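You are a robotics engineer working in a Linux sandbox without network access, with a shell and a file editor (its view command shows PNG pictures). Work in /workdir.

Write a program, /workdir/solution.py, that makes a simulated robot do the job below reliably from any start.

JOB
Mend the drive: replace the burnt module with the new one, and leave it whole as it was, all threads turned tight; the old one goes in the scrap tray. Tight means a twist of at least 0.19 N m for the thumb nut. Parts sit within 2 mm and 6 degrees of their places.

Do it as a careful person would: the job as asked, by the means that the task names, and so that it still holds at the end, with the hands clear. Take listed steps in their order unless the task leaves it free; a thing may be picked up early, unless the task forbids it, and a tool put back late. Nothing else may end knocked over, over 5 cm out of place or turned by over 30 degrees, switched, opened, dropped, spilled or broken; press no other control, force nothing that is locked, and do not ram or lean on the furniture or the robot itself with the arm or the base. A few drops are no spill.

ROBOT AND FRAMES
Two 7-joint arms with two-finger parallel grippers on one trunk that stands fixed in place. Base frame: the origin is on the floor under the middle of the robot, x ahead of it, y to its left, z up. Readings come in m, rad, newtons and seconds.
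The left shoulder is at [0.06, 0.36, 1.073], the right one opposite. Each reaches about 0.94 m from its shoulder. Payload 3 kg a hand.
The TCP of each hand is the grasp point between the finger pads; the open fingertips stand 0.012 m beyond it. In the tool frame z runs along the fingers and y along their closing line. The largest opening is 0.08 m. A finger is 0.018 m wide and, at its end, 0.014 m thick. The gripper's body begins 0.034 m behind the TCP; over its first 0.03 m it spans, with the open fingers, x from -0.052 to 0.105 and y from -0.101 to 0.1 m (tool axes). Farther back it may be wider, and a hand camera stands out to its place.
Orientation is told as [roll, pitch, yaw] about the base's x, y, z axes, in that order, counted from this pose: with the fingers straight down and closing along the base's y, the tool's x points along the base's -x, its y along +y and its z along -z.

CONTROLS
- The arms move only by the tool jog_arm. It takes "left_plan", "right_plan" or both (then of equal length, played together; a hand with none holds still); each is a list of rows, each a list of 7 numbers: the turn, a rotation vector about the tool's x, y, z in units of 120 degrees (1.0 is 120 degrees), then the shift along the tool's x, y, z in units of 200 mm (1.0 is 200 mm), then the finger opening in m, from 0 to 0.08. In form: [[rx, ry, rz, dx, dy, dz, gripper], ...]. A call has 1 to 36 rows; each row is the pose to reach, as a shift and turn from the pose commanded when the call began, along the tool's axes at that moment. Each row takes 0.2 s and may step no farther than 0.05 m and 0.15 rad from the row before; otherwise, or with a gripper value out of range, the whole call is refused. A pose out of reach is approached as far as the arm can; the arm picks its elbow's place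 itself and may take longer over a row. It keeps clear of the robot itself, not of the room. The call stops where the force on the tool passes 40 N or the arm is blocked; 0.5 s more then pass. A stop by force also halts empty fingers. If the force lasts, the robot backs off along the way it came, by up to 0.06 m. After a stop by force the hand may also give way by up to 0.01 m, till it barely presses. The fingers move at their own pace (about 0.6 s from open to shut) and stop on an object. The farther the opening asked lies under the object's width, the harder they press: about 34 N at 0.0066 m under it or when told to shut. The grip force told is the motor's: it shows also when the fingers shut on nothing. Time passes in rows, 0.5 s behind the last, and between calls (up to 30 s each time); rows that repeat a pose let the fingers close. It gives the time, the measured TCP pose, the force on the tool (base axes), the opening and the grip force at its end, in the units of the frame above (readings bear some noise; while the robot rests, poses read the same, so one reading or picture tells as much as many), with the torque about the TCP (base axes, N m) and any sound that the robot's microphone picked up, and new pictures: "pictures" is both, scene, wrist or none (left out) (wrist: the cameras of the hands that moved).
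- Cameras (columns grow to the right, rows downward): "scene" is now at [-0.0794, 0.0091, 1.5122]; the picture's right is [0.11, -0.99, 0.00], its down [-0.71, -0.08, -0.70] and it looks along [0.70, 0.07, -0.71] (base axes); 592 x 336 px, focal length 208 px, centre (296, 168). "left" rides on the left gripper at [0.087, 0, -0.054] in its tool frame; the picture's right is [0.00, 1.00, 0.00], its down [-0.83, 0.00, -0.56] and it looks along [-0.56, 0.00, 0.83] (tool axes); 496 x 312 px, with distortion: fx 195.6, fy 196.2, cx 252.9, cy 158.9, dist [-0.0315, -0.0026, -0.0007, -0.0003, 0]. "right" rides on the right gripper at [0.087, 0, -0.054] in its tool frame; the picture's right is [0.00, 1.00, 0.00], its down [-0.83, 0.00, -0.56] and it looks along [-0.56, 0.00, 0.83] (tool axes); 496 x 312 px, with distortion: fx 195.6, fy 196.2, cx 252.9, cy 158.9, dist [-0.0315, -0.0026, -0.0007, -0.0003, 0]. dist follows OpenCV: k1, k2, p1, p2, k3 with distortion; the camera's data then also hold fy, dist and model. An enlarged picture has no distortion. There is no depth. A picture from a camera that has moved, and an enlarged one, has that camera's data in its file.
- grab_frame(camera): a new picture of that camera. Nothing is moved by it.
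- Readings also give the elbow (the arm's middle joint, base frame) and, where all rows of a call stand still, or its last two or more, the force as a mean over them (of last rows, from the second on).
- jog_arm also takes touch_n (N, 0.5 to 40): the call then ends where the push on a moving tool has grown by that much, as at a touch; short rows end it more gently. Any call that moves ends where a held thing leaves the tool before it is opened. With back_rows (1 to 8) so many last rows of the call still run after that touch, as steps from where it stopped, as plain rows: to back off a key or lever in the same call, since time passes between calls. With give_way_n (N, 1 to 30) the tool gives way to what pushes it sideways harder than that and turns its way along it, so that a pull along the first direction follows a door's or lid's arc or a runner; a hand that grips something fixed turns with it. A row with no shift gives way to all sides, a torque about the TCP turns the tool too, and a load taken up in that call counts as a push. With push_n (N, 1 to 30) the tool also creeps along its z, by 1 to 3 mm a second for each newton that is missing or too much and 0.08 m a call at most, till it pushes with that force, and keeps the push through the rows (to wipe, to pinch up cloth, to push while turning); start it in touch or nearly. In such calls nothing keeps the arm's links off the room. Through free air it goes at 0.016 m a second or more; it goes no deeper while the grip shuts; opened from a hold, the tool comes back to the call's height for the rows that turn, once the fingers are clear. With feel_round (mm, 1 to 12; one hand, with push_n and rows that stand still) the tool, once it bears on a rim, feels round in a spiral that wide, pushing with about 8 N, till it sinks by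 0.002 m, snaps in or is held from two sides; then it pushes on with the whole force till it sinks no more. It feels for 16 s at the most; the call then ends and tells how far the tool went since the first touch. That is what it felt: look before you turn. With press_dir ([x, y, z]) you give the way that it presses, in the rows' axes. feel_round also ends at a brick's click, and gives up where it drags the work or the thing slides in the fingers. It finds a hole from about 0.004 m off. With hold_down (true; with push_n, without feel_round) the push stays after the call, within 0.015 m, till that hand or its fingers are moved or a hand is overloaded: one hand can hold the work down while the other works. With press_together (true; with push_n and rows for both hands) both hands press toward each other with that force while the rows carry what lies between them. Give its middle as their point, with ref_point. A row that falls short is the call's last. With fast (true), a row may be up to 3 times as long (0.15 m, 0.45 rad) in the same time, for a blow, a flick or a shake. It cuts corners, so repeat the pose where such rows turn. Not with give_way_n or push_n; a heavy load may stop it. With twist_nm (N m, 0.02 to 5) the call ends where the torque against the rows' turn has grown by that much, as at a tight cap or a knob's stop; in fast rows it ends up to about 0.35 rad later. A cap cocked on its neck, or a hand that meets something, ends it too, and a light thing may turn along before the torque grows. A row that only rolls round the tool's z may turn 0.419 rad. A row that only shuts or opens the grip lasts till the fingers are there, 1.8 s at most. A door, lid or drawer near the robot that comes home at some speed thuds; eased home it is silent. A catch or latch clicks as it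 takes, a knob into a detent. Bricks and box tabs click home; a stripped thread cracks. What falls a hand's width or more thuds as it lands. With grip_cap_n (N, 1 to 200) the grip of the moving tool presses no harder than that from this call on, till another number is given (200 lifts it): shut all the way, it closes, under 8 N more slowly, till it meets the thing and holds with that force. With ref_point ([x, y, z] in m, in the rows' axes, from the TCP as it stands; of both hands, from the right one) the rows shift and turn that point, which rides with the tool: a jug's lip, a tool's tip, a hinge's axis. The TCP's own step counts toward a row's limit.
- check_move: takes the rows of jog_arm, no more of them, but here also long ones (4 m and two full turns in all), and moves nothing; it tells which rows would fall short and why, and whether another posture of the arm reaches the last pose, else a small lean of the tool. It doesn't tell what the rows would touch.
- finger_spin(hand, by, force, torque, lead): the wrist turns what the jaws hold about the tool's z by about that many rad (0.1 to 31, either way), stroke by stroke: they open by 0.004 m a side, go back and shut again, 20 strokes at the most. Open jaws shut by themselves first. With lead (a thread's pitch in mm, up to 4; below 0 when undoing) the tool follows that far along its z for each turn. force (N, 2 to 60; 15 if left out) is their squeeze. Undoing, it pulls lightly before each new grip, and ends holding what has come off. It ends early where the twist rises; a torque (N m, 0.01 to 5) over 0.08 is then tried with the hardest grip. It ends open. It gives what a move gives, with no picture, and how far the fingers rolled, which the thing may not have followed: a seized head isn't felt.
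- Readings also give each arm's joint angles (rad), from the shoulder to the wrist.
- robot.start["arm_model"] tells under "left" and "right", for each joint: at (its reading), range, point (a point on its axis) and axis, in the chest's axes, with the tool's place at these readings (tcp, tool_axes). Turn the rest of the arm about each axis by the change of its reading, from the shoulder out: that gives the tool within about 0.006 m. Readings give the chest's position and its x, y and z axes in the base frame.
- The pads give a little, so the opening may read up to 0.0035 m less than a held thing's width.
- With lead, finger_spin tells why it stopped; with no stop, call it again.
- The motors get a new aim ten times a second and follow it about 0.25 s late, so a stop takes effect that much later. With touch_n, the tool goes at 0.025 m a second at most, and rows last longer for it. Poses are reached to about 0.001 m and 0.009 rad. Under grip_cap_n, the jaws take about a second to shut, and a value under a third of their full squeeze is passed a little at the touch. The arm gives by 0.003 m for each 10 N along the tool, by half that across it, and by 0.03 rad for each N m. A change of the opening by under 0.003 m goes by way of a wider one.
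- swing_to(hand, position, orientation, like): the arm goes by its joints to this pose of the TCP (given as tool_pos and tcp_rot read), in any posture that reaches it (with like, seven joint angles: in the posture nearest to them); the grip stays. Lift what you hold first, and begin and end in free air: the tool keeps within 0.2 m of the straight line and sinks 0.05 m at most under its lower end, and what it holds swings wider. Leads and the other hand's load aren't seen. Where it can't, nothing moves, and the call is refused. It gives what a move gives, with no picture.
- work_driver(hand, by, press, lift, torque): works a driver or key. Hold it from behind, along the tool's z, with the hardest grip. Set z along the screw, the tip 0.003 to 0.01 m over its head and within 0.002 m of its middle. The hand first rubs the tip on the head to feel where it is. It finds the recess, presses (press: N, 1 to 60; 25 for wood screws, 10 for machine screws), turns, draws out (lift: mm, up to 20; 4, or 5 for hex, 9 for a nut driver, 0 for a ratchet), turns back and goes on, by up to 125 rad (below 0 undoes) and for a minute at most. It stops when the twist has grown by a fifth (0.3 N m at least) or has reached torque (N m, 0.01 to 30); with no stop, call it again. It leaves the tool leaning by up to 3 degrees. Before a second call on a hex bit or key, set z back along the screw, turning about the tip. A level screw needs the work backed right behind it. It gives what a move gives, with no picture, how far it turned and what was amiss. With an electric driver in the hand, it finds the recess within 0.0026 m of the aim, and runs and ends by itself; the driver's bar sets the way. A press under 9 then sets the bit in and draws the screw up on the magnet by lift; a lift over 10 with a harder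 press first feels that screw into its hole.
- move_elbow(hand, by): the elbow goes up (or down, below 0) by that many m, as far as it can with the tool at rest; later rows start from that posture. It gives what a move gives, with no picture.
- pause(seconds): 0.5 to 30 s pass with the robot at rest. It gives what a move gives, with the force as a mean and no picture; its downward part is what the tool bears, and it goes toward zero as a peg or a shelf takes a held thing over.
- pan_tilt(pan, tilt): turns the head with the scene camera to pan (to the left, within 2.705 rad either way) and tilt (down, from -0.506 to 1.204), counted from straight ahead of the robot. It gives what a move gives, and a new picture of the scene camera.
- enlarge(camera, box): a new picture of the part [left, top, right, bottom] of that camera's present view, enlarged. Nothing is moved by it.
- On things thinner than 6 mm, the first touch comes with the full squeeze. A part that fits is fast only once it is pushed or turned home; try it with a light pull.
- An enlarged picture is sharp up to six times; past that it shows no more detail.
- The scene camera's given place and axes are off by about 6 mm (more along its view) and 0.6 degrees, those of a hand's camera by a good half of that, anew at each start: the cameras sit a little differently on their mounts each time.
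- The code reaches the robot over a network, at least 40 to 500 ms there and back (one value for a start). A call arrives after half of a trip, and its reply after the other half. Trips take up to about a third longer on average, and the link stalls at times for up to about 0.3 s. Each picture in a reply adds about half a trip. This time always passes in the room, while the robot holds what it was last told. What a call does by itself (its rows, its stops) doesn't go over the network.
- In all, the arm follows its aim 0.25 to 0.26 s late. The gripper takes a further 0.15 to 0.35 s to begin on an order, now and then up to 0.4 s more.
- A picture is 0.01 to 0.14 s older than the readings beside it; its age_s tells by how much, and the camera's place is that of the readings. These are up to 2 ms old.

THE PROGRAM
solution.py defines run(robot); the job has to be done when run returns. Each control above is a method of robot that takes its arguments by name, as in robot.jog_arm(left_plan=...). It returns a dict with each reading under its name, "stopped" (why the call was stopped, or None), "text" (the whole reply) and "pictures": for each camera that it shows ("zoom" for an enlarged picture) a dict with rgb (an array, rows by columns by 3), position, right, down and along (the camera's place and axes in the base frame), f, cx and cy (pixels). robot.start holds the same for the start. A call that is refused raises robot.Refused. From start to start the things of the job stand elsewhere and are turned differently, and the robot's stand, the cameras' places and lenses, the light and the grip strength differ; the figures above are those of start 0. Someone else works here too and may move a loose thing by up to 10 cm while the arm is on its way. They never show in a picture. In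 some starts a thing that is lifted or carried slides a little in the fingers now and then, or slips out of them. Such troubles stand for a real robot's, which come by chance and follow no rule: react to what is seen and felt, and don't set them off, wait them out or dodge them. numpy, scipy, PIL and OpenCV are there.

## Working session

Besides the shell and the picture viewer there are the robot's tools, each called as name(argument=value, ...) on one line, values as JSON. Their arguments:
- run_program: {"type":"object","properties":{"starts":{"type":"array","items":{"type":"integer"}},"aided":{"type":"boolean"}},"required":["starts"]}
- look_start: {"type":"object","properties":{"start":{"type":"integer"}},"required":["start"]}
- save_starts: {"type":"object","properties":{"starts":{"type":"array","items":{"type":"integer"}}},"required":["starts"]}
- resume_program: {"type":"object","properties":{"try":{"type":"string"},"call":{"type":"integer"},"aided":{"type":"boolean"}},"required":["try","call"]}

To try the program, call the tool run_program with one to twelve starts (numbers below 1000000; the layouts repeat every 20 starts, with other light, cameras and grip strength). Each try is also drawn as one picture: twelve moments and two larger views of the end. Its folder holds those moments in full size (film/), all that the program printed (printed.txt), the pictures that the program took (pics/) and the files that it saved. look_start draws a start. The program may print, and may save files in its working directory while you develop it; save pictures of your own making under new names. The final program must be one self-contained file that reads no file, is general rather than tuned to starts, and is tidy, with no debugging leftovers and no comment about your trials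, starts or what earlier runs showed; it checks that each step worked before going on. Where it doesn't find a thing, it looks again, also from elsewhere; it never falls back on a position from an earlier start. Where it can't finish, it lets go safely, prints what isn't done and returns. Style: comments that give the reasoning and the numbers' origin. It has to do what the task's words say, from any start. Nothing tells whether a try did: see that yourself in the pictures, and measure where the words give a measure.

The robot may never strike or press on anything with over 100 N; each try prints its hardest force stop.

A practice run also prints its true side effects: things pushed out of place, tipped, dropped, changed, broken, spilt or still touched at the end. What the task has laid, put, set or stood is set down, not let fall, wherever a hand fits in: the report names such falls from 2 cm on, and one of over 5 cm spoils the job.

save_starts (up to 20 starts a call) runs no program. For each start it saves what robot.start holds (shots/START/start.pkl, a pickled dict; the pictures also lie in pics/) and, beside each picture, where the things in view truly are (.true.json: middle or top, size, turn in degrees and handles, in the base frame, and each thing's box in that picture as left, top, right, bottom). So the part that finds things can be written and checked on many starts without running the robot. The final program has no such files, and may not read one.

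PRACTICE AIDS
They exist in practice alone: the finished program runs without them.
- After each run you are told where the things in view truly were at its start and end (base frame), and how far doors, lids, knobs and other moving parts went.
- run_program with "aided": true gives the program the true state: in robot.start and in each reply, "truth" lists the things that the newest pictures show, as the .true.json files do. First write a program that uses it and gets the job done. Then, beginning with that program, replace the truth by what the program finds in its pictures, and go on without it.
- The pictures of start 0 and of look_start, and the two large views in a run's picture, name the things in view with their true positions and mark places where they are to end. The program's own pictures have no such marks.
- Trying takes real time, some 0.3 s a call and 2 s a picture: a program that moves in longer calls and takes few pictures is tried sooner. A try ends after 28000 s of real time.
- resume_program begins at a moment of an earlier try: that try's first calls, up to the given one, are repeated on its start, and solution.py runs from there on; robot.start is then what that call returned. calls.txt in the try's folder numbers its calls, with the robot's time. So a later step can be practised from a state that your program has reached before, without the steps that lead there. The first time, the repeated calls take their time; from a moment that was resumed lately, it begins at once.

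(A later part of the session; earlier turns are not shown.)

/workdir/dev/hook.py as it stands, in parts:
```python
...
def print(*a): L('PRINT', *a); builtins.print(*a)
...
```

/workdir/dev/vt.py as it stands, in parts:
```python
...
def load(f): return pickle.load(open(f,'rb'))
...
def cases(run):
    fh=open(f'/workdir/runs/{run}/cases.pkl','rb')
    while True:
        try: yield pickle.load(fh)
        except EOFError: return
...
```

```bash
cd /workdir; for r in runs/033_* runs/032_*; do echo "== $r"; grep SWEEP $r/log.txt | cut -c1-900; done
```

```text
== runs/033_start1
  35.2 #13 SWEEP yaws start [([0.683, 0.251, 0.83], -163.0, 0), ([0.615, 0.23, 0.83], -163.0, 0)] drive [([0.649, 0.241, 0.787], -163.0)]
  35.2 #13 SWEEP variant 0
 370.6 #163 SWEEP down first nut 5.801 ['6@7', '5@97', '4@-173', '3@-83', '3@6', '2@96', '1@-174']
 399.0 #189 SWEEP 1 A to stop first nut 5.824:0.03/9/23.4/0@-18 5.848:0.02/8/23.4/0@-26 5.872:0.01/9/23.4/0@-35 5.896:0.03/9/23.4/0@-43 5.920:0.01/12/23.4/0@-52 5.944:0.04/10/23.4/0@-60 5.968:0.20/10/23.4/0@-69 5.977:0.19/10/23.4/0@-72 5.987:0.21/9/23.4/0@-75 5.996:0.23/9/23.4/0@-79 6.006:0.27/10/23.4/0@-82 6.015:0.55/9/23.5/0@-83
 402.1 #192 SWEEP yaws 1 A to stop [([0.771, 0.29, 0.747], -163.0, 0), ([0.613, 0.231, 0.83], -83.0, 0)] drive [([0.647, 0.241, 0.787], -163.0)]
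 496.1 #243 SWEEP down second nut 5.3 ['6@11', '5@100', '4@-169', '3@-79', '3@11', '2@101', '1@-169']
 536.6 #289 SWEEP 2 B to stop second nut 5.324:0.00/8/23.1/1@165 5.347:0.00/8/23.1/1@157 5.371:0.01/7/23.1/1@148 5.395:0.02/8/23.1/1@140 5.419:-0.05/7/23.1/1@131 5.443:0.01/7/23.1/1@123 5.467:-0.03/6/23.1/1@114 5.491:-0.03/7/23.1/1@105 5.515:-0.03/7/23.1/1@97 5.538:0.01/8/23.1/1@88 5.562:0.04/6/23.1/1@79 5.586:0.01/6/23.1/1@71 5.610:0.02/7/23.1/1@62 5.634:-0.02/8/23.1/1@53 5.658:0.00/5/23.1/1@45 5.682:-0.03/7/23.1/1@36 5.706:0.03/6/23.1/1@28 5.729:-0.02/8/23.1/1@19 5.753:0.00/8/23.1/1@10 5.777:0.06/8/23.1/1@2 5.801:-0.06/9/23.1/0@-7 5.825:-0.04/9/23.1/0@-15 5.849:0.03/8/23.1/0@-24 5.873:-0.03/9/23.1/0@-33 5.897:-0.01/8/23.1/0@-41 5.920:0.02/6/23.1/0@-49 5.944:0.11/6/23.1/0@-58 5.968:0.21/6/23.1/0@-66 5.978:0.22/6/23.1/0@-70 5.987:0.28/6/23.1/0@-73 5.997:0.27/6/23.1/0@-76 6.006:0.55/6/23.2/0@-78
 540.1 #292 SWEEP yaws 2 B to stop [([0.681, 0.254, 0.83], -78.0, 0), ([0.612, 0.232, 0.83], -82.0, 0)] drive [([0.646, 0.243, 0.787], -162.0)]
== runs/033_start2
  40.5 #13 SWEEP yaws start [([0.677, 0.225, 0.83], -119.0, 0), ([0.643, 0.162, 0.83], -119.0, 0)] drive [([0.66, 0.194, 0.787], -119.0)]
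  40.5 #13 SWEEP variant 1
 587.6 #302 SWEEP down second nut 5.801 ['6@-37', '5@53', '4@143', '3@-127', '3@-37', '2@53', '1@143']
 711.3 #361 SWEEP down first nut 5.801 ['6@92', '5@-178', '4@-88', '3@2', '3@92', '2@-178', '1@-89']
 753.3 #397 SWEEP 1 A to stop first nut 5.825:-0.01/9/23.2/0@65 5.849:-0.01/7/23.2/0@57 5.873:0.00/8/23.2/0@48 5.896:0.06/8/23.2/0@40 5.920:-0.02/9/23.2/0@31 5.944:0.00/8/23.2/0@23 5.968:0.00/8/23.2/0@14 5.992:0.03/8/23.2/0@6 6.016:0.05/10/23.2/0@-3 6.040:0.05/8/23.2/0@-12 6.064:0.08/8/23.2/0@-20 6.087:0.17/9/23.2/0@-29 6.097:0.13/10/23.2/0@-32 6.121:0.21/8/23.2/0@-40 6.130:0.24/8/23.2/0@-44 6.140:0.31/8/23.2/0@-46 6.149:0.33/8/23.2/0@-50 6.159:0.39/9/23.2/0@-53 6.169:0.42/7/23.2/0@-56 6.178:0.46/10/23.2/0@-59 6.188:0.47/10/23.3/0@-62 6.197:0.46/6/23.3/0@-66 6.207:0.60/6/23.3/0@-68
 756.4 #400 SWEEP yaws 1 A to stop [([0.674, 0.225, 0.831], -54.0, 0), ([0.641, 0.161, 0.83], -69.0, 0)] drive [([0.658, 0.193, 0.787], -117.0)]
 801.8 #441 SWEEP 2 B to stop second nut 5.825:0.18/11/23.4/1@-62 5.834:0.13/9/23.4/0@-66 5.858:0.22/12/23.4/0@-74 5.868:0.15/12/23.4/0@-78 5.877:0.19/9/23.4/0@-81 5.887:0.19/12/23.4/0@-84 5.896:0.18/8/23.4/0@-88 5.906:0.21/10/23.4/0@-91 5.915:0.19/11/23.4/0@-95 5.925:0.16/9/23.4/0@-98 5.935:0.16/9/23.4/0@-101 5.944:0.19/9/23.4/0@-105 5.954:0.22/9/23.4/0@-108 5.963:0.26/9/23.4/0@-112 5.973:0.21/9/23.4/0@-115 5.982:0.26/9/23.4/0@-118 5.992:0.20/8/23.4/0@-122 6.001:0.28/9/23.4/0@-125 6.011:0.35/9/23.4/0@-128 6.021:0.16/8/23.4/0@-132 6.030:0.35/7/23.4/0@-135 6.040:0.27/9/23.4/0@-138 6.049:0.30/8/23.4/0@-141 6.059:0.25/9/23.4/0@-145 6.068:0.39/8/23.4/0@-148 6.078:0.36/9/23.5/0@-151 6.087:0.45/6/23.5/0@-154 6.097:0.48/6/23.5/0@-158 6.106:0.39/10/23.5/0@-161 6.116:0.61/7/23.5/0@-164
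 805.2 #444 SWEEP yaws 2 B to stop [([0.675, 0.225, 0.83], -164.0, 0), ([0.641, 0.161, 0.83], -70.0, 0)] drive [([0.658, 0.193, 0.787], -118.0)]
== runs/033_start4
  38.3 #13 SWEEP yaws start [([0.686, 0.273, 0.83], -129.0, 0), ([0.64, 0.217, 0.83], -129.0, 0)] drive [([0.663, 0.245, 0.787], -129.0)]
  38.3 #13 SWEEP variant 2
 610.7 #304 SWEEP down second nut 5.801 ['6@147', '5@-123', '4@-33', '3@57', '3@147', '2@-123', '1@-34']
 724.4 #362 SWEEP down first nut 5.801 ['6@-37', '5@52', '4@142', '3@-128', '3@-37', '2@53', '1@142']
 756.6 #386 SWEEP 1 A to stop first nut 5.825:0.02/10/23.4/0@-63 5.849:0.01/8/23.4/0@-71 5.873:-0.03/8/23.4/0@-80 5.896:0.02/8/23.4/0@-88 5.920:0.00/8/23.4/0@-97 5.944:0.11/8/23.4/0@-106 5.968:0.13/9/23.4/0@-114 5.992:0.27/9/23.4/0@-122 6.001:0.24/9/23.4/0@-126 6.011:0.46/8/23.4/0@-128 6.021:0.67/8/23.8/0@-128
 759.8 #389 SWEEP yaws 1 A to stop [([0.683, 0.28, 0.831], 129.0, 0), ([0.637, 0.225, 0.83], -128.0, 0)] drive [([0.66, 0.253, 0.787], -130.0)]
 786.6 #411 SWEEP 2 B to stop second nut 5.825:0.00/9/23.3/0@121 5.849:0.04/8/23.3/0@113 5.873:0.02/10/23.3/0@104 5.896:-0.03/10/23.3/0@96 5.920:-0.01/10/23.3/0@87 5.944:0.11/10/23.3/0@78 5.968:0.20/10/23.3/0@70 5.978:0.24/10/23.3/0@67 5.987:0.24/8/23.3/0@64 5.997:0.29/9/23.3/0@61 6.006:0.39/10/23.3/0@58 6.016:0.63/10/23.7/0@58
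 789.8 #414 SWEEP yaws 2 B to stop [([0.683, 0.28, 0.83], 58.0, 0), ([0.637, 0.225, 0.83], -128.0, 0)] drive [([0.66, 0.253, 0.787], -130.0)]
== runs/033_start9
  43.4 #13 SWEEP yaws start [([0.734, 0.097, 0.83], -150.0, 0), ([0.672, 0.06, 0.83], -150.0, 0)] drive [([0.703, 0.079, 0.787], -150.0)]
  43.4 #13 SWEEP variant 3
== runs/032_start1
  35.6 #13 SWEEP yaws start [([0.683, 0.251, 0.83], -163.0, 0), ([0.615, 0.23, 0.83], -163.0, 0)] drive [([0.649, 0.241, 0.787], -163.0)]
  35.6 #13 SWEEP variant 0
  90.3 #101 SWEEP orig undo first nut -0.040:-0.18/10/23.2/0@-150=0@-150 -0.080:0.02/9/23.2/0@-135=0@-135 -0.119:0.02/10/23.2/0@-120=0@-120 -0.159:0.02/10/23.2/0@-106=0@-106 -0.199:0.01/10/23.2/0@-92=0@-92 -0.239:0.05/9/23.2/1@-77=1@-77 -0.279:-0.01/10/23.2/1@-63=1@-63 -0.318:-0.01/10/23.2/1@-48=1@-48 -0.358:0.00/10/23.2/1@-34=1@-34 -0.398:0.07/10/23.2/1@-20=1@-20 -0.438:0.02/10/23.2/1@-6=1@-6 -0.477:0.02/8/23.2/1@9=1@9 -0.517:0.01/10/23.2/1@23=1@23 -0.557:-0.03/10/23.2/1@38=1@38 -0.597:-0.05/10/23.2/1@52=1@52 -0.637:0.03/11/23.2/1@66=1@66 -0.676:-0.01/10/23.2/1@81=1@81 -0.716:0.00/11/23.2/1@95=1@95 -0.756:-0.06/11/23.2/1@109=1@109 | -0.796:0.00/12/23.2/1@124=1@124 -0.836:0.05/12/23.2/1@138=1@138 -0.875:-0.02/11/23.2/1@152=1@152 -0.915:0.05/11/23.2/1@167=1@167 -0.955:0.01/11/23.2/1@-179=1@-179 -0.995:0.00/9/23.2/1@-165=1@-165 -1.035:-0.04/11/23.2/1@-150=1@-150 -1.074:0.01/10/23.2/1@-136=
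  93.1 #104 SWEEP yaws orig undo [([0.683, 0.251, 0.83], -163.0, 0), ([0.614, 0.23, 0.832], -21.0, 0)] drive [([0.649, 0.241, 0.787], -163.0)]
 262.1 #193 SWEEP down first nut 5.7 ['6@142', '5@-128', '4@-38', '3@52', '3@142', '2@-127', '1@-38']
 263.4 #195 SWEEP yaws low [([0.682, 0.252, 0.83], -164.0, 0), ([0.613, 0.231, 0.831], 161.0, 0)] drive [([0.648, 0.241, 0.787], -164.0)]
 293.4 #223 SWEEP 1 A to stop first nut 5.724:-0.04/10/23.3/1@152 5.748:0.01/8/23.3/1@144 5.772:0.02/9/23.3/1@136 5.796:0.04/8/23.3/1@127 5.820:0.06/8/23.3/0@118 5.844:0.00/8/23.3/0@110 5.868:-0.04/8/23.3/0@101 5.891:0.02/7/23.3/0@93 5.915:0.02/7/23.3/0@84 5.939:0.01/6/23.5/0@76 5.963:0.22/9/23.5/0@67 5.973:0.16/8/23.5/0@64 5.982:0.25/8/23.5/0@60 5.992:0.27/7/23.5/0@57 6.001:0.24/8/23.6/0@54 6.011:0.33/8/23.6/0@51 6.020:0.68/8/24.1/0@51
 296.1 #226 SWEEP yaws 1 A to stop [([0.682, 0.251, 0.83], -164.0, 0), ([0.612, 0.232, 0.83], 50.0, 0)] drive [([0.647, 0.242, 0.787], -164.0)]
 330.9 #261 SWEEP 4 A undo first nut 6.004:-0.18/8/23.3/0@50 5.989:-0.23/8/23.3/0@55 5.973:-0.19/8/23.3/0@61 5.957:-0.15/8/23.3/0@67 5.941:-0.07/8/23.3/0@73 5.925:-0.01/8/23.3/0@79 5.909:-0.02/7/23.3/0@85 5.893:-0.06/7/23.3/0@90 5.877:-0.04/8/23.3/0@96 5.861:0.01/8/23.3/0@102 5.845:0.00/9/23.3/0@107 5.829:0.01/8/23.3/0@113 5.813:-0.01/9/23.3/0@119 5.798:-0.01/9/23.3/1@125 5.782:-0.04/9/23.3/1@130 5.766:-0.02/9/23.3/1@136 5.750:-0.04/9/23.3/1@142 5.734:0.02/8/23.3/1@148 5.718:-0.01/7/23.3/1@153 5.702:0.01/8/23.3/1@159
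 334.2 #264 SWEEP yaws 4 A undo [([0.682, 0.251, 0.83], -164.0, 0), ([0.612, 0.232, 0.831], 159.0, 0)] drive [([0.647, 0.242, 0.787], -164.0)]
== runs/032_start2
  41.7 #13 SWEEP yaws start [([0.677, 0.225, 0.83], -119.0, 0), ([0.643, 0.162, 0.83], -119.0, 0)] drive [([0.66, 0.194, 0.787], -119.0)]
  41.7 #13 SWEEP variant 1
 350.6 #144 SWEEP down second nut 5.8 ['6@53', '5@143', '4@-127', '3@-36', '3@53', '2@144', '1@-127']
 461.6 #196 SWEEP down first nut 5.7 ['6@91', '5@-179', '4@-89', '3@1', '3@91', '2@-179', '1@-89']
 463.2 #198 SWEEP yaws low [([0.672, 0.226, 0.831], 35.0, 0), ([0.639, 0.162, 0.831], 112.0, 0)] drive [([0.656, 0.194, 0.787], -117.0)]
 498.4 #227 SWEEP 1 A to stop first nut 5.724:0.01/8/23.2/1@103 5.748:-0.02/8/23.2/1@95 5.771:0.03/9/23.2/1@86 5.795:0.01/8/23.2/1@77 5.819:-0.02/10/23.2/0@69 5.843:-0.05/8/23.2/0@60 5.867:-0.03/8/23.2/0@52 5.891:0.01/8/23.2/0@43 5.915:0.02/10/23.2/0@34 5.939:0.00/9/23.2/0@26 5.962:0.12/9/23.2/0@17 5.986:0.22/8/23.2/0@10 5.996:0.26/10/23.2/0@6 6.005:0.30/9/23.2/0@3 6.015:0.35/9/23.2/0@0 6.025:0.67/8/23.5/0@0
 501.4 #230 SWEEP yaws 1 A to stop [([0.672, 0.226, 0.831], 35.0, 0), ([0.639, 0.162, 0.83], 0.0, 0)] drive [([0.656, 0.194, 0.787], -118.0)]
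 527.3 #252 SWEEP 2 B to stop second nut 5.824:-0.03/8/23.2/0@26 5.848:0.01/8/23.2/0@18 5.872:-0.01/10/23.2/0@9 5.896:0.02/9/23.2/0@0 5.920:0.02/11/23.2/0@-8 5.944:0.10/8/23.2/0@-17 5.967:0.20/9/23.2/0@-25 5.977:0.20/9/23.2/0@-29 5.986:0.28/11/23.2/0@-32 5.996:0.27/10/23.2/0@-35 6.006:0.61/10/23.3/0@-36
 530.4 #255 SWEEP yaws 2 B to stop [([0.672, 0.226, 0.83], -36.0, 0), ([0.639, 0.162, 0.83], 0.0, 0)] drive [([0.656, 0.194, 0.787], -117.0)]
 548.2 #269 SWEEP 3 A again first nut 6.040:0.52/10/23.9/0@0 6.047:0.56/10/24.3/0@0
 551.6 #272 SWEEP yaws 3 A again [([0.672, 0.226, 0.83], -36.0, 0), ([0.639, 0.162, 0.83], 0.0, 0)] drive [([0.656, 0.194, 0.787], -117.0)]
 596.9 #308 SWEEP 4 A undo first nut 6.031:-0.27/13/24.5/0@5 6.015:-0.23/14/24.5/0@11 5.999:-0.11/13/24.5/0@17 5.983:-0.05/10/24.5/0@22 5.967:-0.05/10/24.5/0@29 5.951:-0.02/12/24.5/0@35 5.935:0.00/11/24.5/0@40 5.919:-0.01/10/24.5/0@46 5.904:-0.02/14/24.4/0@53 5.888:-0.01/11/24.4/0@59 5.872:0.01/11/24.4/0@65 5.856:0.01/11/24.4/0@70 5.840:-0.04/9/24.3/1@78 5.824:0.00/11/23.3/1@93 5.808:-0.01/12/23.3/1@99 5.792:-0.03/11/23.3/1@104 5.776:-0.02/9/23.3/1@110 5.760:0.02/11/23.3/1@116 5.744:-0.02/10/23.3/1@122 5.728:-0.04/10/23.3/1@127
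 600.3 #311 SWEEP yaws 4 A undo [([0.672, 0.226, 0.83], -36.0, 0), ([0.639, 0.162, 0.831], 127.0, 0)] drive [([0.656, 0.194, 0.787], -117.0)]
== runs/032_start4
  41.6 #13 SWEEP yaws start [([0.686, 0.273, 0.83], -129.0, 0), ([0.64, 0.217, 0.83], -129.0, 0)] drive [([0.663, 0.245, 0.787], -129.0)]
  41.6 #13 SWEEP variant 2
 407.7 #177 SWEEP down second nut 5.8 ['6@147', '5@-123', '4@-32', '3@58', '3@148', '2@-122', '1@-32']
 525.2 #234 SWEEP down first nut 5.7 ['6@-39', '5@51', '4@142', '3@-129', '3@-39', '2@51', '1@141']
 526.8 #236 SWEEP yaws low [([0.685, 0.275, 0.831], 130.0, 0), ([0.64, 0.219, 0.831], -19.0, 0)] drive [([0.662, 0.247, 0.787], -129.0)]
 566.5 #268 SWEEP 1 A to stop first nut 5.724:0.02/10/23.6/1@-27 5.748:-0.01/10/23.6/1@-36 5.772:0.01/10/23.6/1@-44 5.796:0.01/12/23.6/1@-53 5.820:-0.01/10/23.6/0@-61 5.844:0.04/8/23.6/0@-70 5.868:0.01/8/23.6/0@-78 5.891:0.01/8/23.6/0@-87 5.915:-0.02/8/23.6/0@-95 5.939:0.08/7/23.6/0@-104 5.963:0.17/7/23.6/0@-112 5.973:0.21/9/23.6/0@-116 5.982:0.23/8/23.6/0@-119 5.992:0.27/7/23.6/0@-122 6.001:0.28/9/23.6/0@-125 6.011:0.26/9/23.6/0@-129 6.020:0.48/8/23.6/0@-130 6.030:0.54/8/23.5/0@-130 6.039:0.58/8/24.1/0@-130
 569.6 #271 SWEEP yaws 1 A to stop [([0.685, 0.275, 0.831], 129.0, 0), ([0.639, 0.22, 0.83], -131.0, 0)] drive [([0.662, 0.247, 0.787], -129.0)]
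 598.8 #295 SWEEP 2 B to stop second nut 5.824:0.01/10/23.6/0@121 5.848:-0.01/8/23.6/0@112 5.872:0.02/9/23.6/0@103 5.896:-0.02/7/23.6/0@95 5.919:-0.02/8/23.6/0@86 5.943:0.06/7/23.6/0@78 5.967:0.16/8/23.6/0@69 5.977:0.22/8/23.6/0@66 5.986:0.25/8/23.6/0@63 5.996:0.23/8/23.6/0@59 6.005:0.34/7/23.6/0@56 6.015:0.60/6/23.4/0@56
 602.0 #298 SWEEP yaws 2 B to stop [([0.685, 0.275, 0.83], 56.0, 0), ([0.639, 0.22, 0.83], -131.0, 0)] drive [([0.662, 0.247, 0.787], -130.0)]
 620.2 #311 SWEEP 3 A again first nut 6.055:0.49/9/24.8/0@-132 6.062:0.43/9/24.8/0@-132 6.068:0.43/8/25.1/0@-132
 623.4 #314 SWEEP yaws 3 A again [([0.685, 0.275, 0.83], 56.0, 0), ([0.639, 0.22, 0.83], -131.0, 0)] drive [([0.662, 0.247, 0.787], -130.0)]
 668.0 #348 SWEEP 4 A undo first nut 6.052:-0.25/12/24.0/0@-126 6.036:-0.23/10/24.0/0@-120 6.020:-0.14/12/24.0/0@-114 6.004:-0.10/11/24.0/0@-108 5.989:-0.03/11/23.7/0@-102 5.973:0.01/10/23.7/0@-95 5.957:0.01/10/23.7/0@-89 5.941:-0.01/12/23.7/0@-83 5.925:-0.01/10/23.7/0@-77 5.909:-0.02/12/23.7/0@-72 5.893:0.02/12/23.7/0@-66 5.877:0.03/8/23.7/1@-60 5.861:-0.04/10/23.2/1@-54 5.845:-0.01/10/23.2/1@-48 5.829:-0.02/8/23.2/1@-43 5.813:0.06/10/23.2/1@-37 5.798:-0.02/10/23.2/1@-31 5.782:-0.04/10/23.2/1@-25 5.766:0.03/11/23.2/1@-20 5.750:0.01/8/23.2/1@-14
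 671.9 #351 SWEEP yaws 4 A undo [([0.685, 0.275, 0.83], 56.0, 0), ([0.639, 0.22, 0.831], -14.0, 0)] drive [([0.662, 0.247, 0.787], -130.0)]
== runs/032_start9
  42.3 #13 SWEEP yaws start [([0.734, 0.097, 0.83], -150.0, 0), ([0.672, 0.06, 0.83], -150.0, 0)] drive [([0.703, 0.079, 0.787], -150.0)]
  42.3 #13 SWEEP variant 3
 510.4 #283 SWEEP down second nut 5.8 ['6@-136', '5@-46', '4@44', '3@134', '3@-136', '2@-46', '1@44']
 630.9 #353 SWEEP down first nut 5.7 ['6@-51', '5@39', '4@130', '3@-141', '3@-50', '2@39', '1@129']
 632.3 #355 SWEEP yaws low [([0.733, 0.097, 0.831], -153.0, 0), ([0.671, 0.059, 0.831], -32.0, 0)] drive [([0.702, 0.078, 0.787], -149.0)]
 666.7 #387 SWEEP 1 A to stop first nut 5.724:0.00/9/23.5/1@-41 5.748:-0.01/9/23.5/1@-49 5.772:-0.01/10/23.5/1@-58 5.796:-0.05/10/23.5/1@-66 5.820:0.02/10/23.5/0@-75 5.844:0.02/10/23.5/0@-84 5.868:-0.01/8/23.5/0@-92 5.891:0.04/8/23.5/0@-101 5.915:0.01/9/23.5/0@-109 5.939:0.09/7/23.5/0@-118 5.963:0.15/10/23.5/0@-126 5.973:0.14/8/23.5/0@-129 5.997:0.28/6/23.5/0@-138 6.006:0.35/8/23.5/0@-141 6.016:0.55/10/24.0/0@-141 6.025:0.44/7/23.9/0@-141 6.035:0.45/7/24.7/0@-141
 669.6 #390 SWEEP yaws 1 A to stop [([0.733, 0.097, 0.831], -153.0, 0), ([0.671, 0.059, 0.83], -141.0, 0)] drive [([0.702, 0.078, 0.787], -149.0)]
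 695.7 #415 SWEEP 2 B to stop second nut 5.824:0.02/6/23.6/0@-161 5.848:0.00/9/23.6/0@-170 5.872:0.03/8/23.6/0@-179 5.896:0.02/9/23.6/0@173 5.920:-0.01/8/23.6/0@164 5.944:0.07/7/23.6/0@156 5.967:0.13/7/23.6/0@147 5.991:0.25/6/23.6/0@139 6.001:0.25/4/23.6/0@136 6.010:0.46/4/23.6/0@134 6.020:0.46/5/23.7/0@134 6.029:0.46/4/24.2/0@134 6.039:0.45/6/24.9/0@133
 699.3 #418 SWEEP yaws 2 B to stop [([0.733, 0.097, 0.83], 134.0, 0), ([0.671, 0.06, 0.83], -141.0, 0)] drive [([0.702, 0.078, 0.787], -149.0)]
 719.1 #435 SWEEP 3 A again first nut 6.051:-0.05/10/23.7/0@-141 6.067:0.22/8/23.3/0@-141 6.073:0.51/9/23.3/0@-141 6.079:0.59/9/23.6/0@-141
 722.0 #438 SWEEP yaws 3 A again [([0.733, 0.096, 0.83], 133.0, 0), ([0.671, 0.06, 0.83], -141.0, 0)] drive [([0.702, 0.078, 0.787], -149.0)]
 759.1 #472 SWEEP 4 A undo first nut 6.063:-0.16/10/23.4/0@-140 6.047:-0.25/9/23.4/0@-134 6.032:-0.15/7/23.4/0@-128 6.016:-0.10/6/23.4/0@-123 6.000:-0.04/9/23.4/0@-117 5.984:-0.02/11/23.4/0@-111 5.968:-0.04/11/23.4/0@-105 5.952:-0.01/7/23.4/0@-99 5.936:-0.06/7/23.4/0@-94 5.920:-0.01/7/23.4/0@-88 5.904:0.00/9/23.4/0@-82 5.888:0.02/7/23.4/0@-76 5.872:-0.06/10/23.4/0@-71 5.856:-0.01/8/23.4/1@-65 5.841:-0.05/8/23.4/1@-59 5.825:-0.03/10/23.4/1@-54 5.809:-0.01/11/23.4/1@-48 5.793:0.04/9/23.4/1@-42 5.777:0.00/8/23.4/1@-37 5.761:-0.06/10/23.4/1@-31
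 762.0 #475 SWEEP yaws 4 A undo [([0.733, 0.096, 0.83], 133.0, 0), ([0.671, 0.06, 0.831], -30.0, 0)] drive [([0.702, 0.078, 0.787], -149.0)]
```

```bash
cd /workdir; ls runs/033_start2 | head -30; cat runs/033_start2/printed.txt | tail -30; python - <<'E'
import json,glob
for s in range(20):
    f=glob.glob(f'shots/{s}/pics/*scene*.true.json')
    if not f: continue
    T=json.load(open(f[0])); T=T['things'] if isinstance(T,dict) else T
    print(s,[(t['name'],t.get('centre'),t.get('yaw')) for t in T if t['name'] in('motor drive','burnt module','new module')])
print(json.dumps(T)[:3000])
E
```

```text
calls.txt
cases.pkl
film
film.png
log.txt
m001_6_drive.jpg
m003_6_drive.jpg
m005_6_drive.jpg
m006_6_drive.jpg
m008_6_scrap_tray.jpg
m009_6_scrap_tray.jpg
m010_6_scrap_tray.jpg
m011_6_scrap_tray.jpg
m012_6_spares_plate.jpg
m014_6_spares_plate.jpg
m015_6_new_module.jpg
m016_6_new_module.jpg
m018_6_new_module.jpg
m020_6_new_module.jpg
m024_12_drive.jpg
m025_12_drive.jpg
m026_12_drive.jpg
m027_12_scrap_tray.jpg
m028_12_scrap_tray.jpg
m029_15_drive.jpg
m030_15_first_nut.jpg
m031_43_first_nut.jpg
m032_45_first_nut.jpg
m033_51_drive.jpg
m034_51_second_nut.jpg
0 [('motor drive', [0.812, 0.095, 0.787], -140.0), ('new module', [0.564, -0.011, 0.755], -38.0)]
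1 [('motor drive', [0.649, 0.241, 0.787], -163.0), ('new module', [0.38, 0.078, 0.755], -38.0)]
2 [('motor drive', [0.66, 0.194, 0.787], -119.0), ('new module', [0.415, 0.03, 0.755], -27.0)]
3 [('motor drive', [0.768, 0.138, 0.787], -129.0), ('new module', [0.445, 0.008, 0.755], -60.0)]
4 [('motor drive', [0.663, 0.245, 0.787], -129.0), ('new module', [0.35, 0.107, 0.755], -57.0)]
5 [('motor drive', [0.745, 0.137, 0.787], -90.0), ('new module', [0.505, -0.022, 0.755], -41.0)]
6 [('motor drive', [0.667, 0.054, 0.787], -160.0), ('new module', [0.523, -0.071, 0.755], -32.0)]
7 [('motor drive', [0.64, 0.216, 0.787], -133.0), ('new module', [0.394, 0.021, 0.755], -50.0)]
8 [('motor drive', [0.77, 0.065, 0.787], -123.0), ('new module', [0.488, -0.151, 0.755], -44.0), ('burnt module', [0.77, 0.065, 0.767], -123.0)]
9 [('motor drive', [0.703, 0.079, 0.787], -150.0), ('new module', [0.437, -0.018, 0.755], -57.0)]
10 [('motor drive', [0.701, 0.069, 0.787], -134.0), ('new module', [0.439, -0.028, 0.755], -44.0)]
11 [('motor drive', [0.597, 0.07, 0.787], -163.0), ('new module', [0.355, -0.074, 0.755], -54.0)]
12 [('motor drive', [0.743, 0.097, 0.787], -120.0), ('new module', [0.44, -0.056, 0.755], -47.0)]
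13 [('motor drive', [0.637, 0.193, 0.787], -87.0), ('new module', [0.416, -0.018, 0.755], -36.0)]
14 [('motor drive', [0.765, 0.198, 0.787], -125.0), ('new module', [0.481, 0.014, 0.755], -54.0)]
15 [('motor drive', [0.582, 0.004, 0.787], -146.0), ('new module', [0.471, -0.131, 0.755], -39.0)]
16 [('motor drive', [0.691, 0.11, 0.787], -145.0), ('new module', [0.382, 0.084, 0.755], -56.0)]
17 [('motor drive', [0.681, 0.119, 0.787], -80.0), ('new module', [0.448, -0.036, 0.755], -42.0)]
18 [('motor drive', [0.681, 0.115, 0.787], -172.0), ('new module', [0.545, 0.027, 0.755], -48.0)]
19 [('motor drive', [0.774, 0.066, 0.787], -161.0), ('new module', [0.467, -0.109, 0.755], -41.0)]
[{"name": "motor drive", "centre": [0.774, 0.066, 0.787], "size": [0.15, 0.11, 0.094], "yaw": -161.0, "tilt": 0, "foot_top_z": [0.74, 0.833], "box": [251, 132, 287, 164]}, {"name": "new module", "centre": [0.467, -0.109, 0.755], "size": [0.04, 0.032, 0.014], "yaw": -41.0, "tilt": 0, "foot_top_z": [0.748, 0.762], "box": [310, 198, 324, 211]}, {"name": "drive heat sink", "centre": [0.774, 0.065, 0.786], "size": [0.088, 0.05, 0.024], "yaw": -161.0, "tilt": 0, "foot_top_z": [0.774, 0.798], "box": [260, 138, 276, 151]}, {"name": "drive fan", "centre": [0.774, 0.065, 0.805], "size": [0.088, 0.05, 0.015], "yaw": -161.0, "tilt": 0, "foot_top_z": [0.798, 0.813], "box": [260, 133, 275, 146]}, {"name": "finger guard", "centre": [0.774, 0.066, 0.818], "size": [0.088, 0.05, 0.01], "yaw": -161.0, "tilt": 0, "foot_top_z": [0.813, 0.823], "box": [260, 130, 275, 144]}, {"name": "thumb nut", "centre": [0.808, 0.077, 0.83], "size": [0.026, 0.026, 0.015], "yaw": -161.0, "tilt": 0, "foot_top_z": [0.823, 0.838], "box": [261, 125, 268, 131]}, {"name": "thumb nut", "centre": [0.74, 0.054, 0.83], "size": [0.026, 0.026, 0.015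], "yaw": -161.0, "tilt": 0, "foot_top_z": [0.823, 0.838], "box": [267, 136, 273, 142]}, {"name": "scrap tray", "top": [0.701, -0.124, 0.744], "size": [0.1, 0.08], "yaw": 22.0}, {"name": "spares plate", "centre": [0.467, -0.109, 0.744], "size": [0.07, 0.06, 0.008], "yaw": -131.0, "tilt": 0, "foot_top_z": [0.74, 0.748], "box": [304, 196, 330, 217]}, {"name": "scrap tray", "centre": [0.701, -0.124, 0.752], "size": [0.11, 0.09, 0.025], "yaw": 22.0, "tilt": 0, "foot_top_z": [0.74, 0.765], "box": [299, 146, 330, 172]}]
```

```bash
cd /workdir; cat > dev/lastyaw.py <<'E'
import sys,pickle,glob
for r in sys.argv[1:]:
    f=open(r+'/cases.pkl','rb'); last={}
    while True:
        try: c=pickle.load(f)
        except Exception: break
        t=c['truth']
        if t: last[t['name']]=(t['centre'],t['yaw'],t['tilt'],c['name'][:9])
    print(r); 
    for k,v in last.items():
        if 'tray' not in k and 'plate' not in k and 'nut' not in k: print('   ',k,v)
E
python dev/lastyaw.py runs/033_start2 runs/033_start4 runs/031_* runs/030_*; grep -h SWEEP runs/031_*/log.txt | cut -c1-700
```

```text
runs/033_start2
    motor drive ([0.658, 0.193, 0.787], -117.0, 0, 'm120_402_')
    new module ([0.66, 0.193, 0.767], -119.0, 0, 'm061_176_')
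    finger guard ([0.661, 0.194, 0.818], -118.0, 0, 'm079_240_')
    drive fan ([0.66, 0.193, 0.805], -118.0, 0, 'm073_219_')
    drive heat sink ([0.66, 0.193, 0.786], -118.0, 0, 'm067_198_')
    burnt module ([0.53, -0.049, 0.751], -135.0, 0, 'm054_152_')
runs/033_start4
    motor drive ([0.66, 0.253, 0.787], -130.0, 0, 'm113_391_')
    new module ([0.35, 0.107, 0.755], -57.0, 0, 'm018_6_ne')
    finger guard ([0.663, 0.247, 0.818], -129.0, 0, 'm072_247_')
    drive fan ([0.663, 0.247, 0.805], -129.0, 0, 'm066_223_')
    drive heat sink ([0.664, 0.247, 0.786], -129.0, 0, 'm060_201_')
    burnt module ([0.664, 0.247, 0.767], -129.0, 0, 'm054_177_')
runs/031_start1
    motor drive ([0.644, 0.245, 0.787], -163.0, 0, 'm051_552_')
runs/030_start1
    motor drive ([0.649, 0.241, 0.787], -162.0, 0, 'm076_243_')
    new module ([0.649, 0.241, 0.767], -162.0, 0, 'm054_170_')
    finger guard ([0.649, 0.241, 0.818], -162.0, 0, 'm072_230_')
    drive fan ([0.649, 0.241, 0.805], -162.0, 0, 'm066_211_')
    drive heat sink ([0.65, 0.241, 0.786], -162.0, 0, 'm060_191_')
    burnt module ([0.619, 0.022, 0.751], 155.0, 0, 'm047_148_')
runs/030_start2
    motor drive ([0.66, 0.192, 0.787], -118.0, 0, 'm058_175_')
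    new module ([0.66, 0.192, 0.767], -118.0, 0, 'm059_175_')
    finger guard ([0.54, 0.23, 0.766], -163.0, 5, 'm038_99_f')
    drive fan ([0.659, 0.35, 0.764], -118.0, 1, 'm042_115_')
    drive heat sink ([0.51, 0.13, 0.769], -118.0, 1, 'm046_130_')
    burnt module ([0.531, -0.049, 0.751], -136.0, 0, 'm052_153_')
runs/030_start4
    motor drive ([0.663, 0.246, 0.787], -128.0, 0, 'm085_273_')
    new module ([0.663, 0.246, 0.767], -128.0, 0, 'm057_178_')
    finger guard ([0.663, 0.245, 0.818], -128.0, 0, 'm075_246_')
    drive fan ([0.662, 0.246, 0.805], -128.0, 0, 'm069_222_')
    drive heat sink ([0.663, 0.246, 0.786], -128.0, 0, 'm063_199_')
    burnt module ([0.576, -0.01, 0.751], 103.0, 0, 'm050_155_')
runs/030_start9
    motor drive ([0.704, 0.08, 0.787], -149.0, 0, 'm073_197_')
    new module ([0.703, 0.08, 0.767], -149.0, 0, 'm074_197_')
    finger guard ([0.588, 0.161, 0.762], -149.0, 1, 'm039_102_')
    drive fan ([0.796, 0.197, 0.767], -149.0, 1, 'm043_118_')
    drive heat sink ([0.732, 0.27, 0.77], -149.0, 0, 'm047_134_')
    burnt module ([0.547, -0.086, 0.751], 171.0, 0, 'm067_175_')
 576.1 #85 SWEEP yaws low [([0.681, 0.255, 0.833], -169.0, 0), ([0.612, 0.232, 0.832], 27.0, 0)] drive [([0.646, 0.244, 0.787], -162.0)]
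 677.8 #194 SWEEP 1 A to stop first nut 0.20:-0.03/12/23.4 0.40:-0.04/12/23.4 0.60:0.00/12/23.4 0.80:-0.02/13/23.4 1.00:0.00/13/23.4 1.20:0.01/12/23.4 1.40:0.04/14/23.4 1.60:-0.01/12/23.4 1.80:-0.04/12/23.4 2.00:0.02/8/23.4 2.20:-0.03/9/23.4 2.40:-0.01/9/23.4 2.60:-0.02/10/23.4 2.80:-0.01/9/23.4 3.00:0.01/10/23.4 3.20:0.00/9/23.4 3.40:0.00/9/23.4 3.60:0.02/10/23.4 3.80:0.01/10/23.4 4.00:-0.03/11/23.4 4.20:0.00/10/23.4 4.40:0.00/10/23.4 4.60:-0.03/10/23.4 4.80:0.01/10/23.4 5.00:0.01/11/23.4 5.20:-0.04/10/23.4 5.40:-0.07/10/23.4 5.60:0.00/10/23.4 | 5.80:0.02/11/23.1 6.00:-0.01/9/23.1 6.20:-0.01/9/23.1 6.40:0.04/8/23.1 6.60:-0.02/9/23.1 6.80:-0.03/8/23.1 7.00:-0.01/9/23.1 7.20:-0.06/9/23.1 7.40
 680.6 #197 SWEEP yaws 1 A to stop [([0.68, 0.255, 0.833], -170.0, 0), ([0.611, 0.233, 0.83], -122.0, 0)] drive [([0.646, 0.244, 0.787], -162.0)]
 770.7 #297 SWEEP 2 B to stop second nut 0.20:0.06/8/23.4 0.40:0.08/9/23.4 0.60:0.13/6/23.4 0.80:0.16/9/23.4 1.00:0.15/7/23.4 1.20:0.13/7/23.4 1.40:0.12/7/23.4 1.60:0.14/7/23.4 1.80:0.12/7/23.4 2.00:0.13/7/23.4 2.20:0.25/8/23.4 2.40:0.11/8/23.4 2.60:0.12/7/23.4 2.80:0.18/8/23.4 3.00:0.21/7/23.4 3.20:0.20/7/23.4 3.40:0.20/9/23.4 3.60:0.21/6/23.4 3.80:0.19/8/23.4 4.00:0.23/10/23.4 4.20:0.16/8/23.4 4.40:0.19/9/23.4 4.60:0.28/8/23.4 4.80:0.17/9/23.4 5.00:0.19/10/23.4 5.20:0.22/8/23.4 | 5.40:0.27/8/23.5 5.60:0.24/9/23.5 5.80:0.34/8/23.5 5.88:0.33/9/23.6 5.96:0.22/7/23.6 6.16:0.31/9/23.5 6.24:0.29/8/23.6 6.44:0.24/8/23.6 6.64:0.33/8/23.6 6.72:0.36/8/23.6 6.80:0.26/7/23.6 7.00:0.23/9/23.6 7.20:0.23
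 773.4 #300 SWEEP yaws 2 B to stop [([0.68, 0.255, 0.831], -55.0, 0), ([0.611, 0.233, 0.83], -121.0, 1)] drive [([0.645, 0.244, 0.787], -162.0)]
 808.5 #333 SWEEP 3 A undo first nut 15.16:-0.26/8/25.3 14.96:0.00/6/24.5 14.76:-0.06/8/23.4 14.56:-0.51/11/24.4 14.36:-0.25/10/25.1 14.16:-0.01/10/24.3 13.96:-0.17/10/23.5 13.76:-0.50/9/24.4 13.56:-0.29/8/25.0 13.36:0.02/7/24.3 13.16:-0.28/9/23.0 12.96:-0.50/8/24.4 12.76:-0.23/7/24.8 12.56:0.04/7/24.4 12.36:-0.36/7/23.4 12.16:-0.46/8/24.5 11.96:-0.20/8/25.2 11.76:0.02/8/24.3 11.56:-0.44/7/23.5 11.36:-0.51/8/24.6
 811.2 #336 SWEEP yaws 3 A undo [([0.68, 0.255, 0.831], -55.0, 0), ([0.611, 0.233, 0.83], -120.0, 1)] drive [([0.645, 0.244, 0.787], -162.0)]
 834.0 #359 SWEEP 4 B on second nut 10.91:-0.10/9/23.3 11.06:0.49/11/23.3 11.12:0.51/11/23.3 11.18:0.56/12/23.3 11.24:0.49/12/23.7 11.30:0.56/10/23.7 11.36:0.56/9/23.7 11.42:0.60/9/23.5 11.48:0.62/9/23.5
 837.1 #362 SWEEP yaws 4 B on [([0.679, 0.256, 0.831], -80.0, 0), ([0.611, 0.233, 0.83], -120.0, 1)] drive [([0.645, 0.245, 0.787], -162.0)]
 855.3 #377 SWEEP 5 A again first nut 11.51:0.38/12/25.0 11.57:0.22/12/25.1
 858.4 #380 SWEEP yaws 5 A again [([0.679, 0.255, 0.831], -80.0, 0), ([0.61, 0.234, 0.83], -120.0, 1)] drive [([0.645, 0.245, 0.787], -162.0)]
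 888.7 #405 SWEEP 6 B undo second nut 11.18:-0.42/9/23.3 10.88:-0.32/10/23.3 10.58:-0.21/12/23.4 10.28:-0.25/10/23.4 9.98:-0.24/10/23.4 9.68:-0.12/10/23.4 9.38:-0.10/9/23.4 9.08:-0.11/9/23.4 8.78:-0.11/9/23.4 8.48:-0.09/9/23.4 8.18:-0.10/10/23.4 7.88:-0.07/9/23.4 7.58:-0.06/7/23.4 7.28:-0.07/9/23.3
 891.5 #408 SWEEP yaws 6 B undo [([0.679, 0.255, 0.831], 155.0, 0), ([0.61, 0.234, 0.83], -120.0, 1)] drive [([0.645, 0.245, 0.787], -162.0)]
 924.6 #437 SWEEP 7 A undo first nut 11.27:-0.35/11/24.8 10.97:0.07/8/24.3 10.67:-0.47/10/23.8 10.37:-0.27/11/25.1 10.07:0.22/9/23.4 9.77:-0.39/9/24.3 9.47:-0.09/8/24.9 9.17:-0.36/7/23.4 8.87:-0.34/6/24.9 8.57:0.02/9/24.3 8.27:-0.54/9/24.0 7.97:-0.20/10/24.6 7.67:0.22/5/23.2 7.37:-0.41/8/24.7
 927.4 #440 SWEEP yaws 7 A undo [([0.679, 0.255, 0.832], 156.0, 0), ([0.61, 0.234, 0.83], -117.0, 1)] drive [([0.644, 0.245, 0.787], -162.0)]
 937.5 #449 SWEEP press finger guard 834.8/4 834.5/7 834.5/7 834.4/13 834.4/14 834.4/16 834.3/20
 971.4 #487 SWEEP 8 A part first nut 7.57:0.02/13/23.8 7.77:0.50/12/24.1 7.85:0.48/11/24.5 7.93:0.34/12/24.9 8.01:0.28/10/25.0 8.21:-0.06/10/24.3 8.41:0.27/9/23.4 8.61:0.50/10/24.3 8.69:0.36/10/24.7 8.77:0.27/9/25.4 8.97:0.01/10/24.5 9.17:0.09/10/23.3 9.37:0.44/10/24.2 9.45:0.46/11/24.7 9.53:0.36/10/25.1 9.61:0.21/12/24.6 9.81:-0.06/11/24.0 10.01:0.44/11/23.2 10.09:0.57/11/23.8 10.17:0.55/12/24.6 10.25:0.46/13/24.6 10.33:0.36/12/25.0 10.41:0.18/12/25.1
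 974.2 #490 SWEEP yaws 8 A part [([0.679, 0.255, 0.832], 157.0, 0), ([0.61, 0.234, 0.83], -118.0, 1)] drive [([0.644, 0.245, 0.787], -162.0)]
1016.0 #532 SWEEP 9 B part second nut 7.48:0.26/8/23.4 7.68:0.26/9/23.4 7.88:0.31/8/23.4 7.96:0.27/8/23.4 8.16:0.28/7/23.5 8.36:0.42/7/23.5 8.44:0.31/7/23.5 8.52:0.33/6/23.5 8.60:0.37/6/23.5 8.68:0.31/7/23.5 8.76:0.28/8/23.5 8.96:0.36/8/23.5 9.04:0.37/7/23.5 9.12:0.34/7/23.5 9.20:0.39/8/23.5 9.28:0.36/7/23.5 9.36:0.41/7/23.5 9.44:0.42/8/23.5 9.52:0.38/7/23.5 9.60:0.36/6/23.5 9.68:0.36/7/23.5 9.76:0.39/8/23.5 9.84:0.43/7/23.5 9.92:0.36/8/23.5 10.00:0.42/9/23.5 10.08:0.42/7/23.5 10.16:0.41/7/23.5 10.24:0.42/9/23.5 10.32:0.49/9/23.5
1019.5 #535 SWEEP yaws 9 B part [([0.679, 0.255, 0.831], -15.0, 0), ([0.61, 0.234, 0.83], -118.0, 1)] drive [([0.644, 0.245, 0.787], -162.0)]
1036.5 #547 SWEEP 10 A first nut 10.51:0.55/11/23.9
1039.3 #550 SWEEP yaws 10 A [([0.678, 0.255, 0.831], -15.0, 0), ([0.61, 0.234, 0.83], -119.0, 1)] drive [([0.644, 0.245, 0.787], -163.0)]
1067.1 #579 SWEEP 11 B second nut 10.42:0.45/8/23.3 10.46:0.46/10/23.3 10.50:0.47/10/23.3 10.54:0.55/10/23.3 10.58:0.41/8/23.3 10.62:0.43/9/23.3 10.66:0.46/9/23.3 10.70:0.43/8/23.3 10.74:0.50/10/23.3 10.78:0.44/10/23.3 10.82:0.47/7/23.3 10.86:0.48/10/23.4 10.90:0.42/8/23.4 10.94:0.48/5/23.4 10.98:0.51/8/23.4 11.02:0.61/6/23.4
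1069.8 #582 SWEEP yaws 11 B [([0.679, 0.255, 0.831], -54.0, 0), ([0.61, 0.234, 0.83], -119.0, 1)] drive [([0.644, 0.245, 0.787], -163.0)]
```

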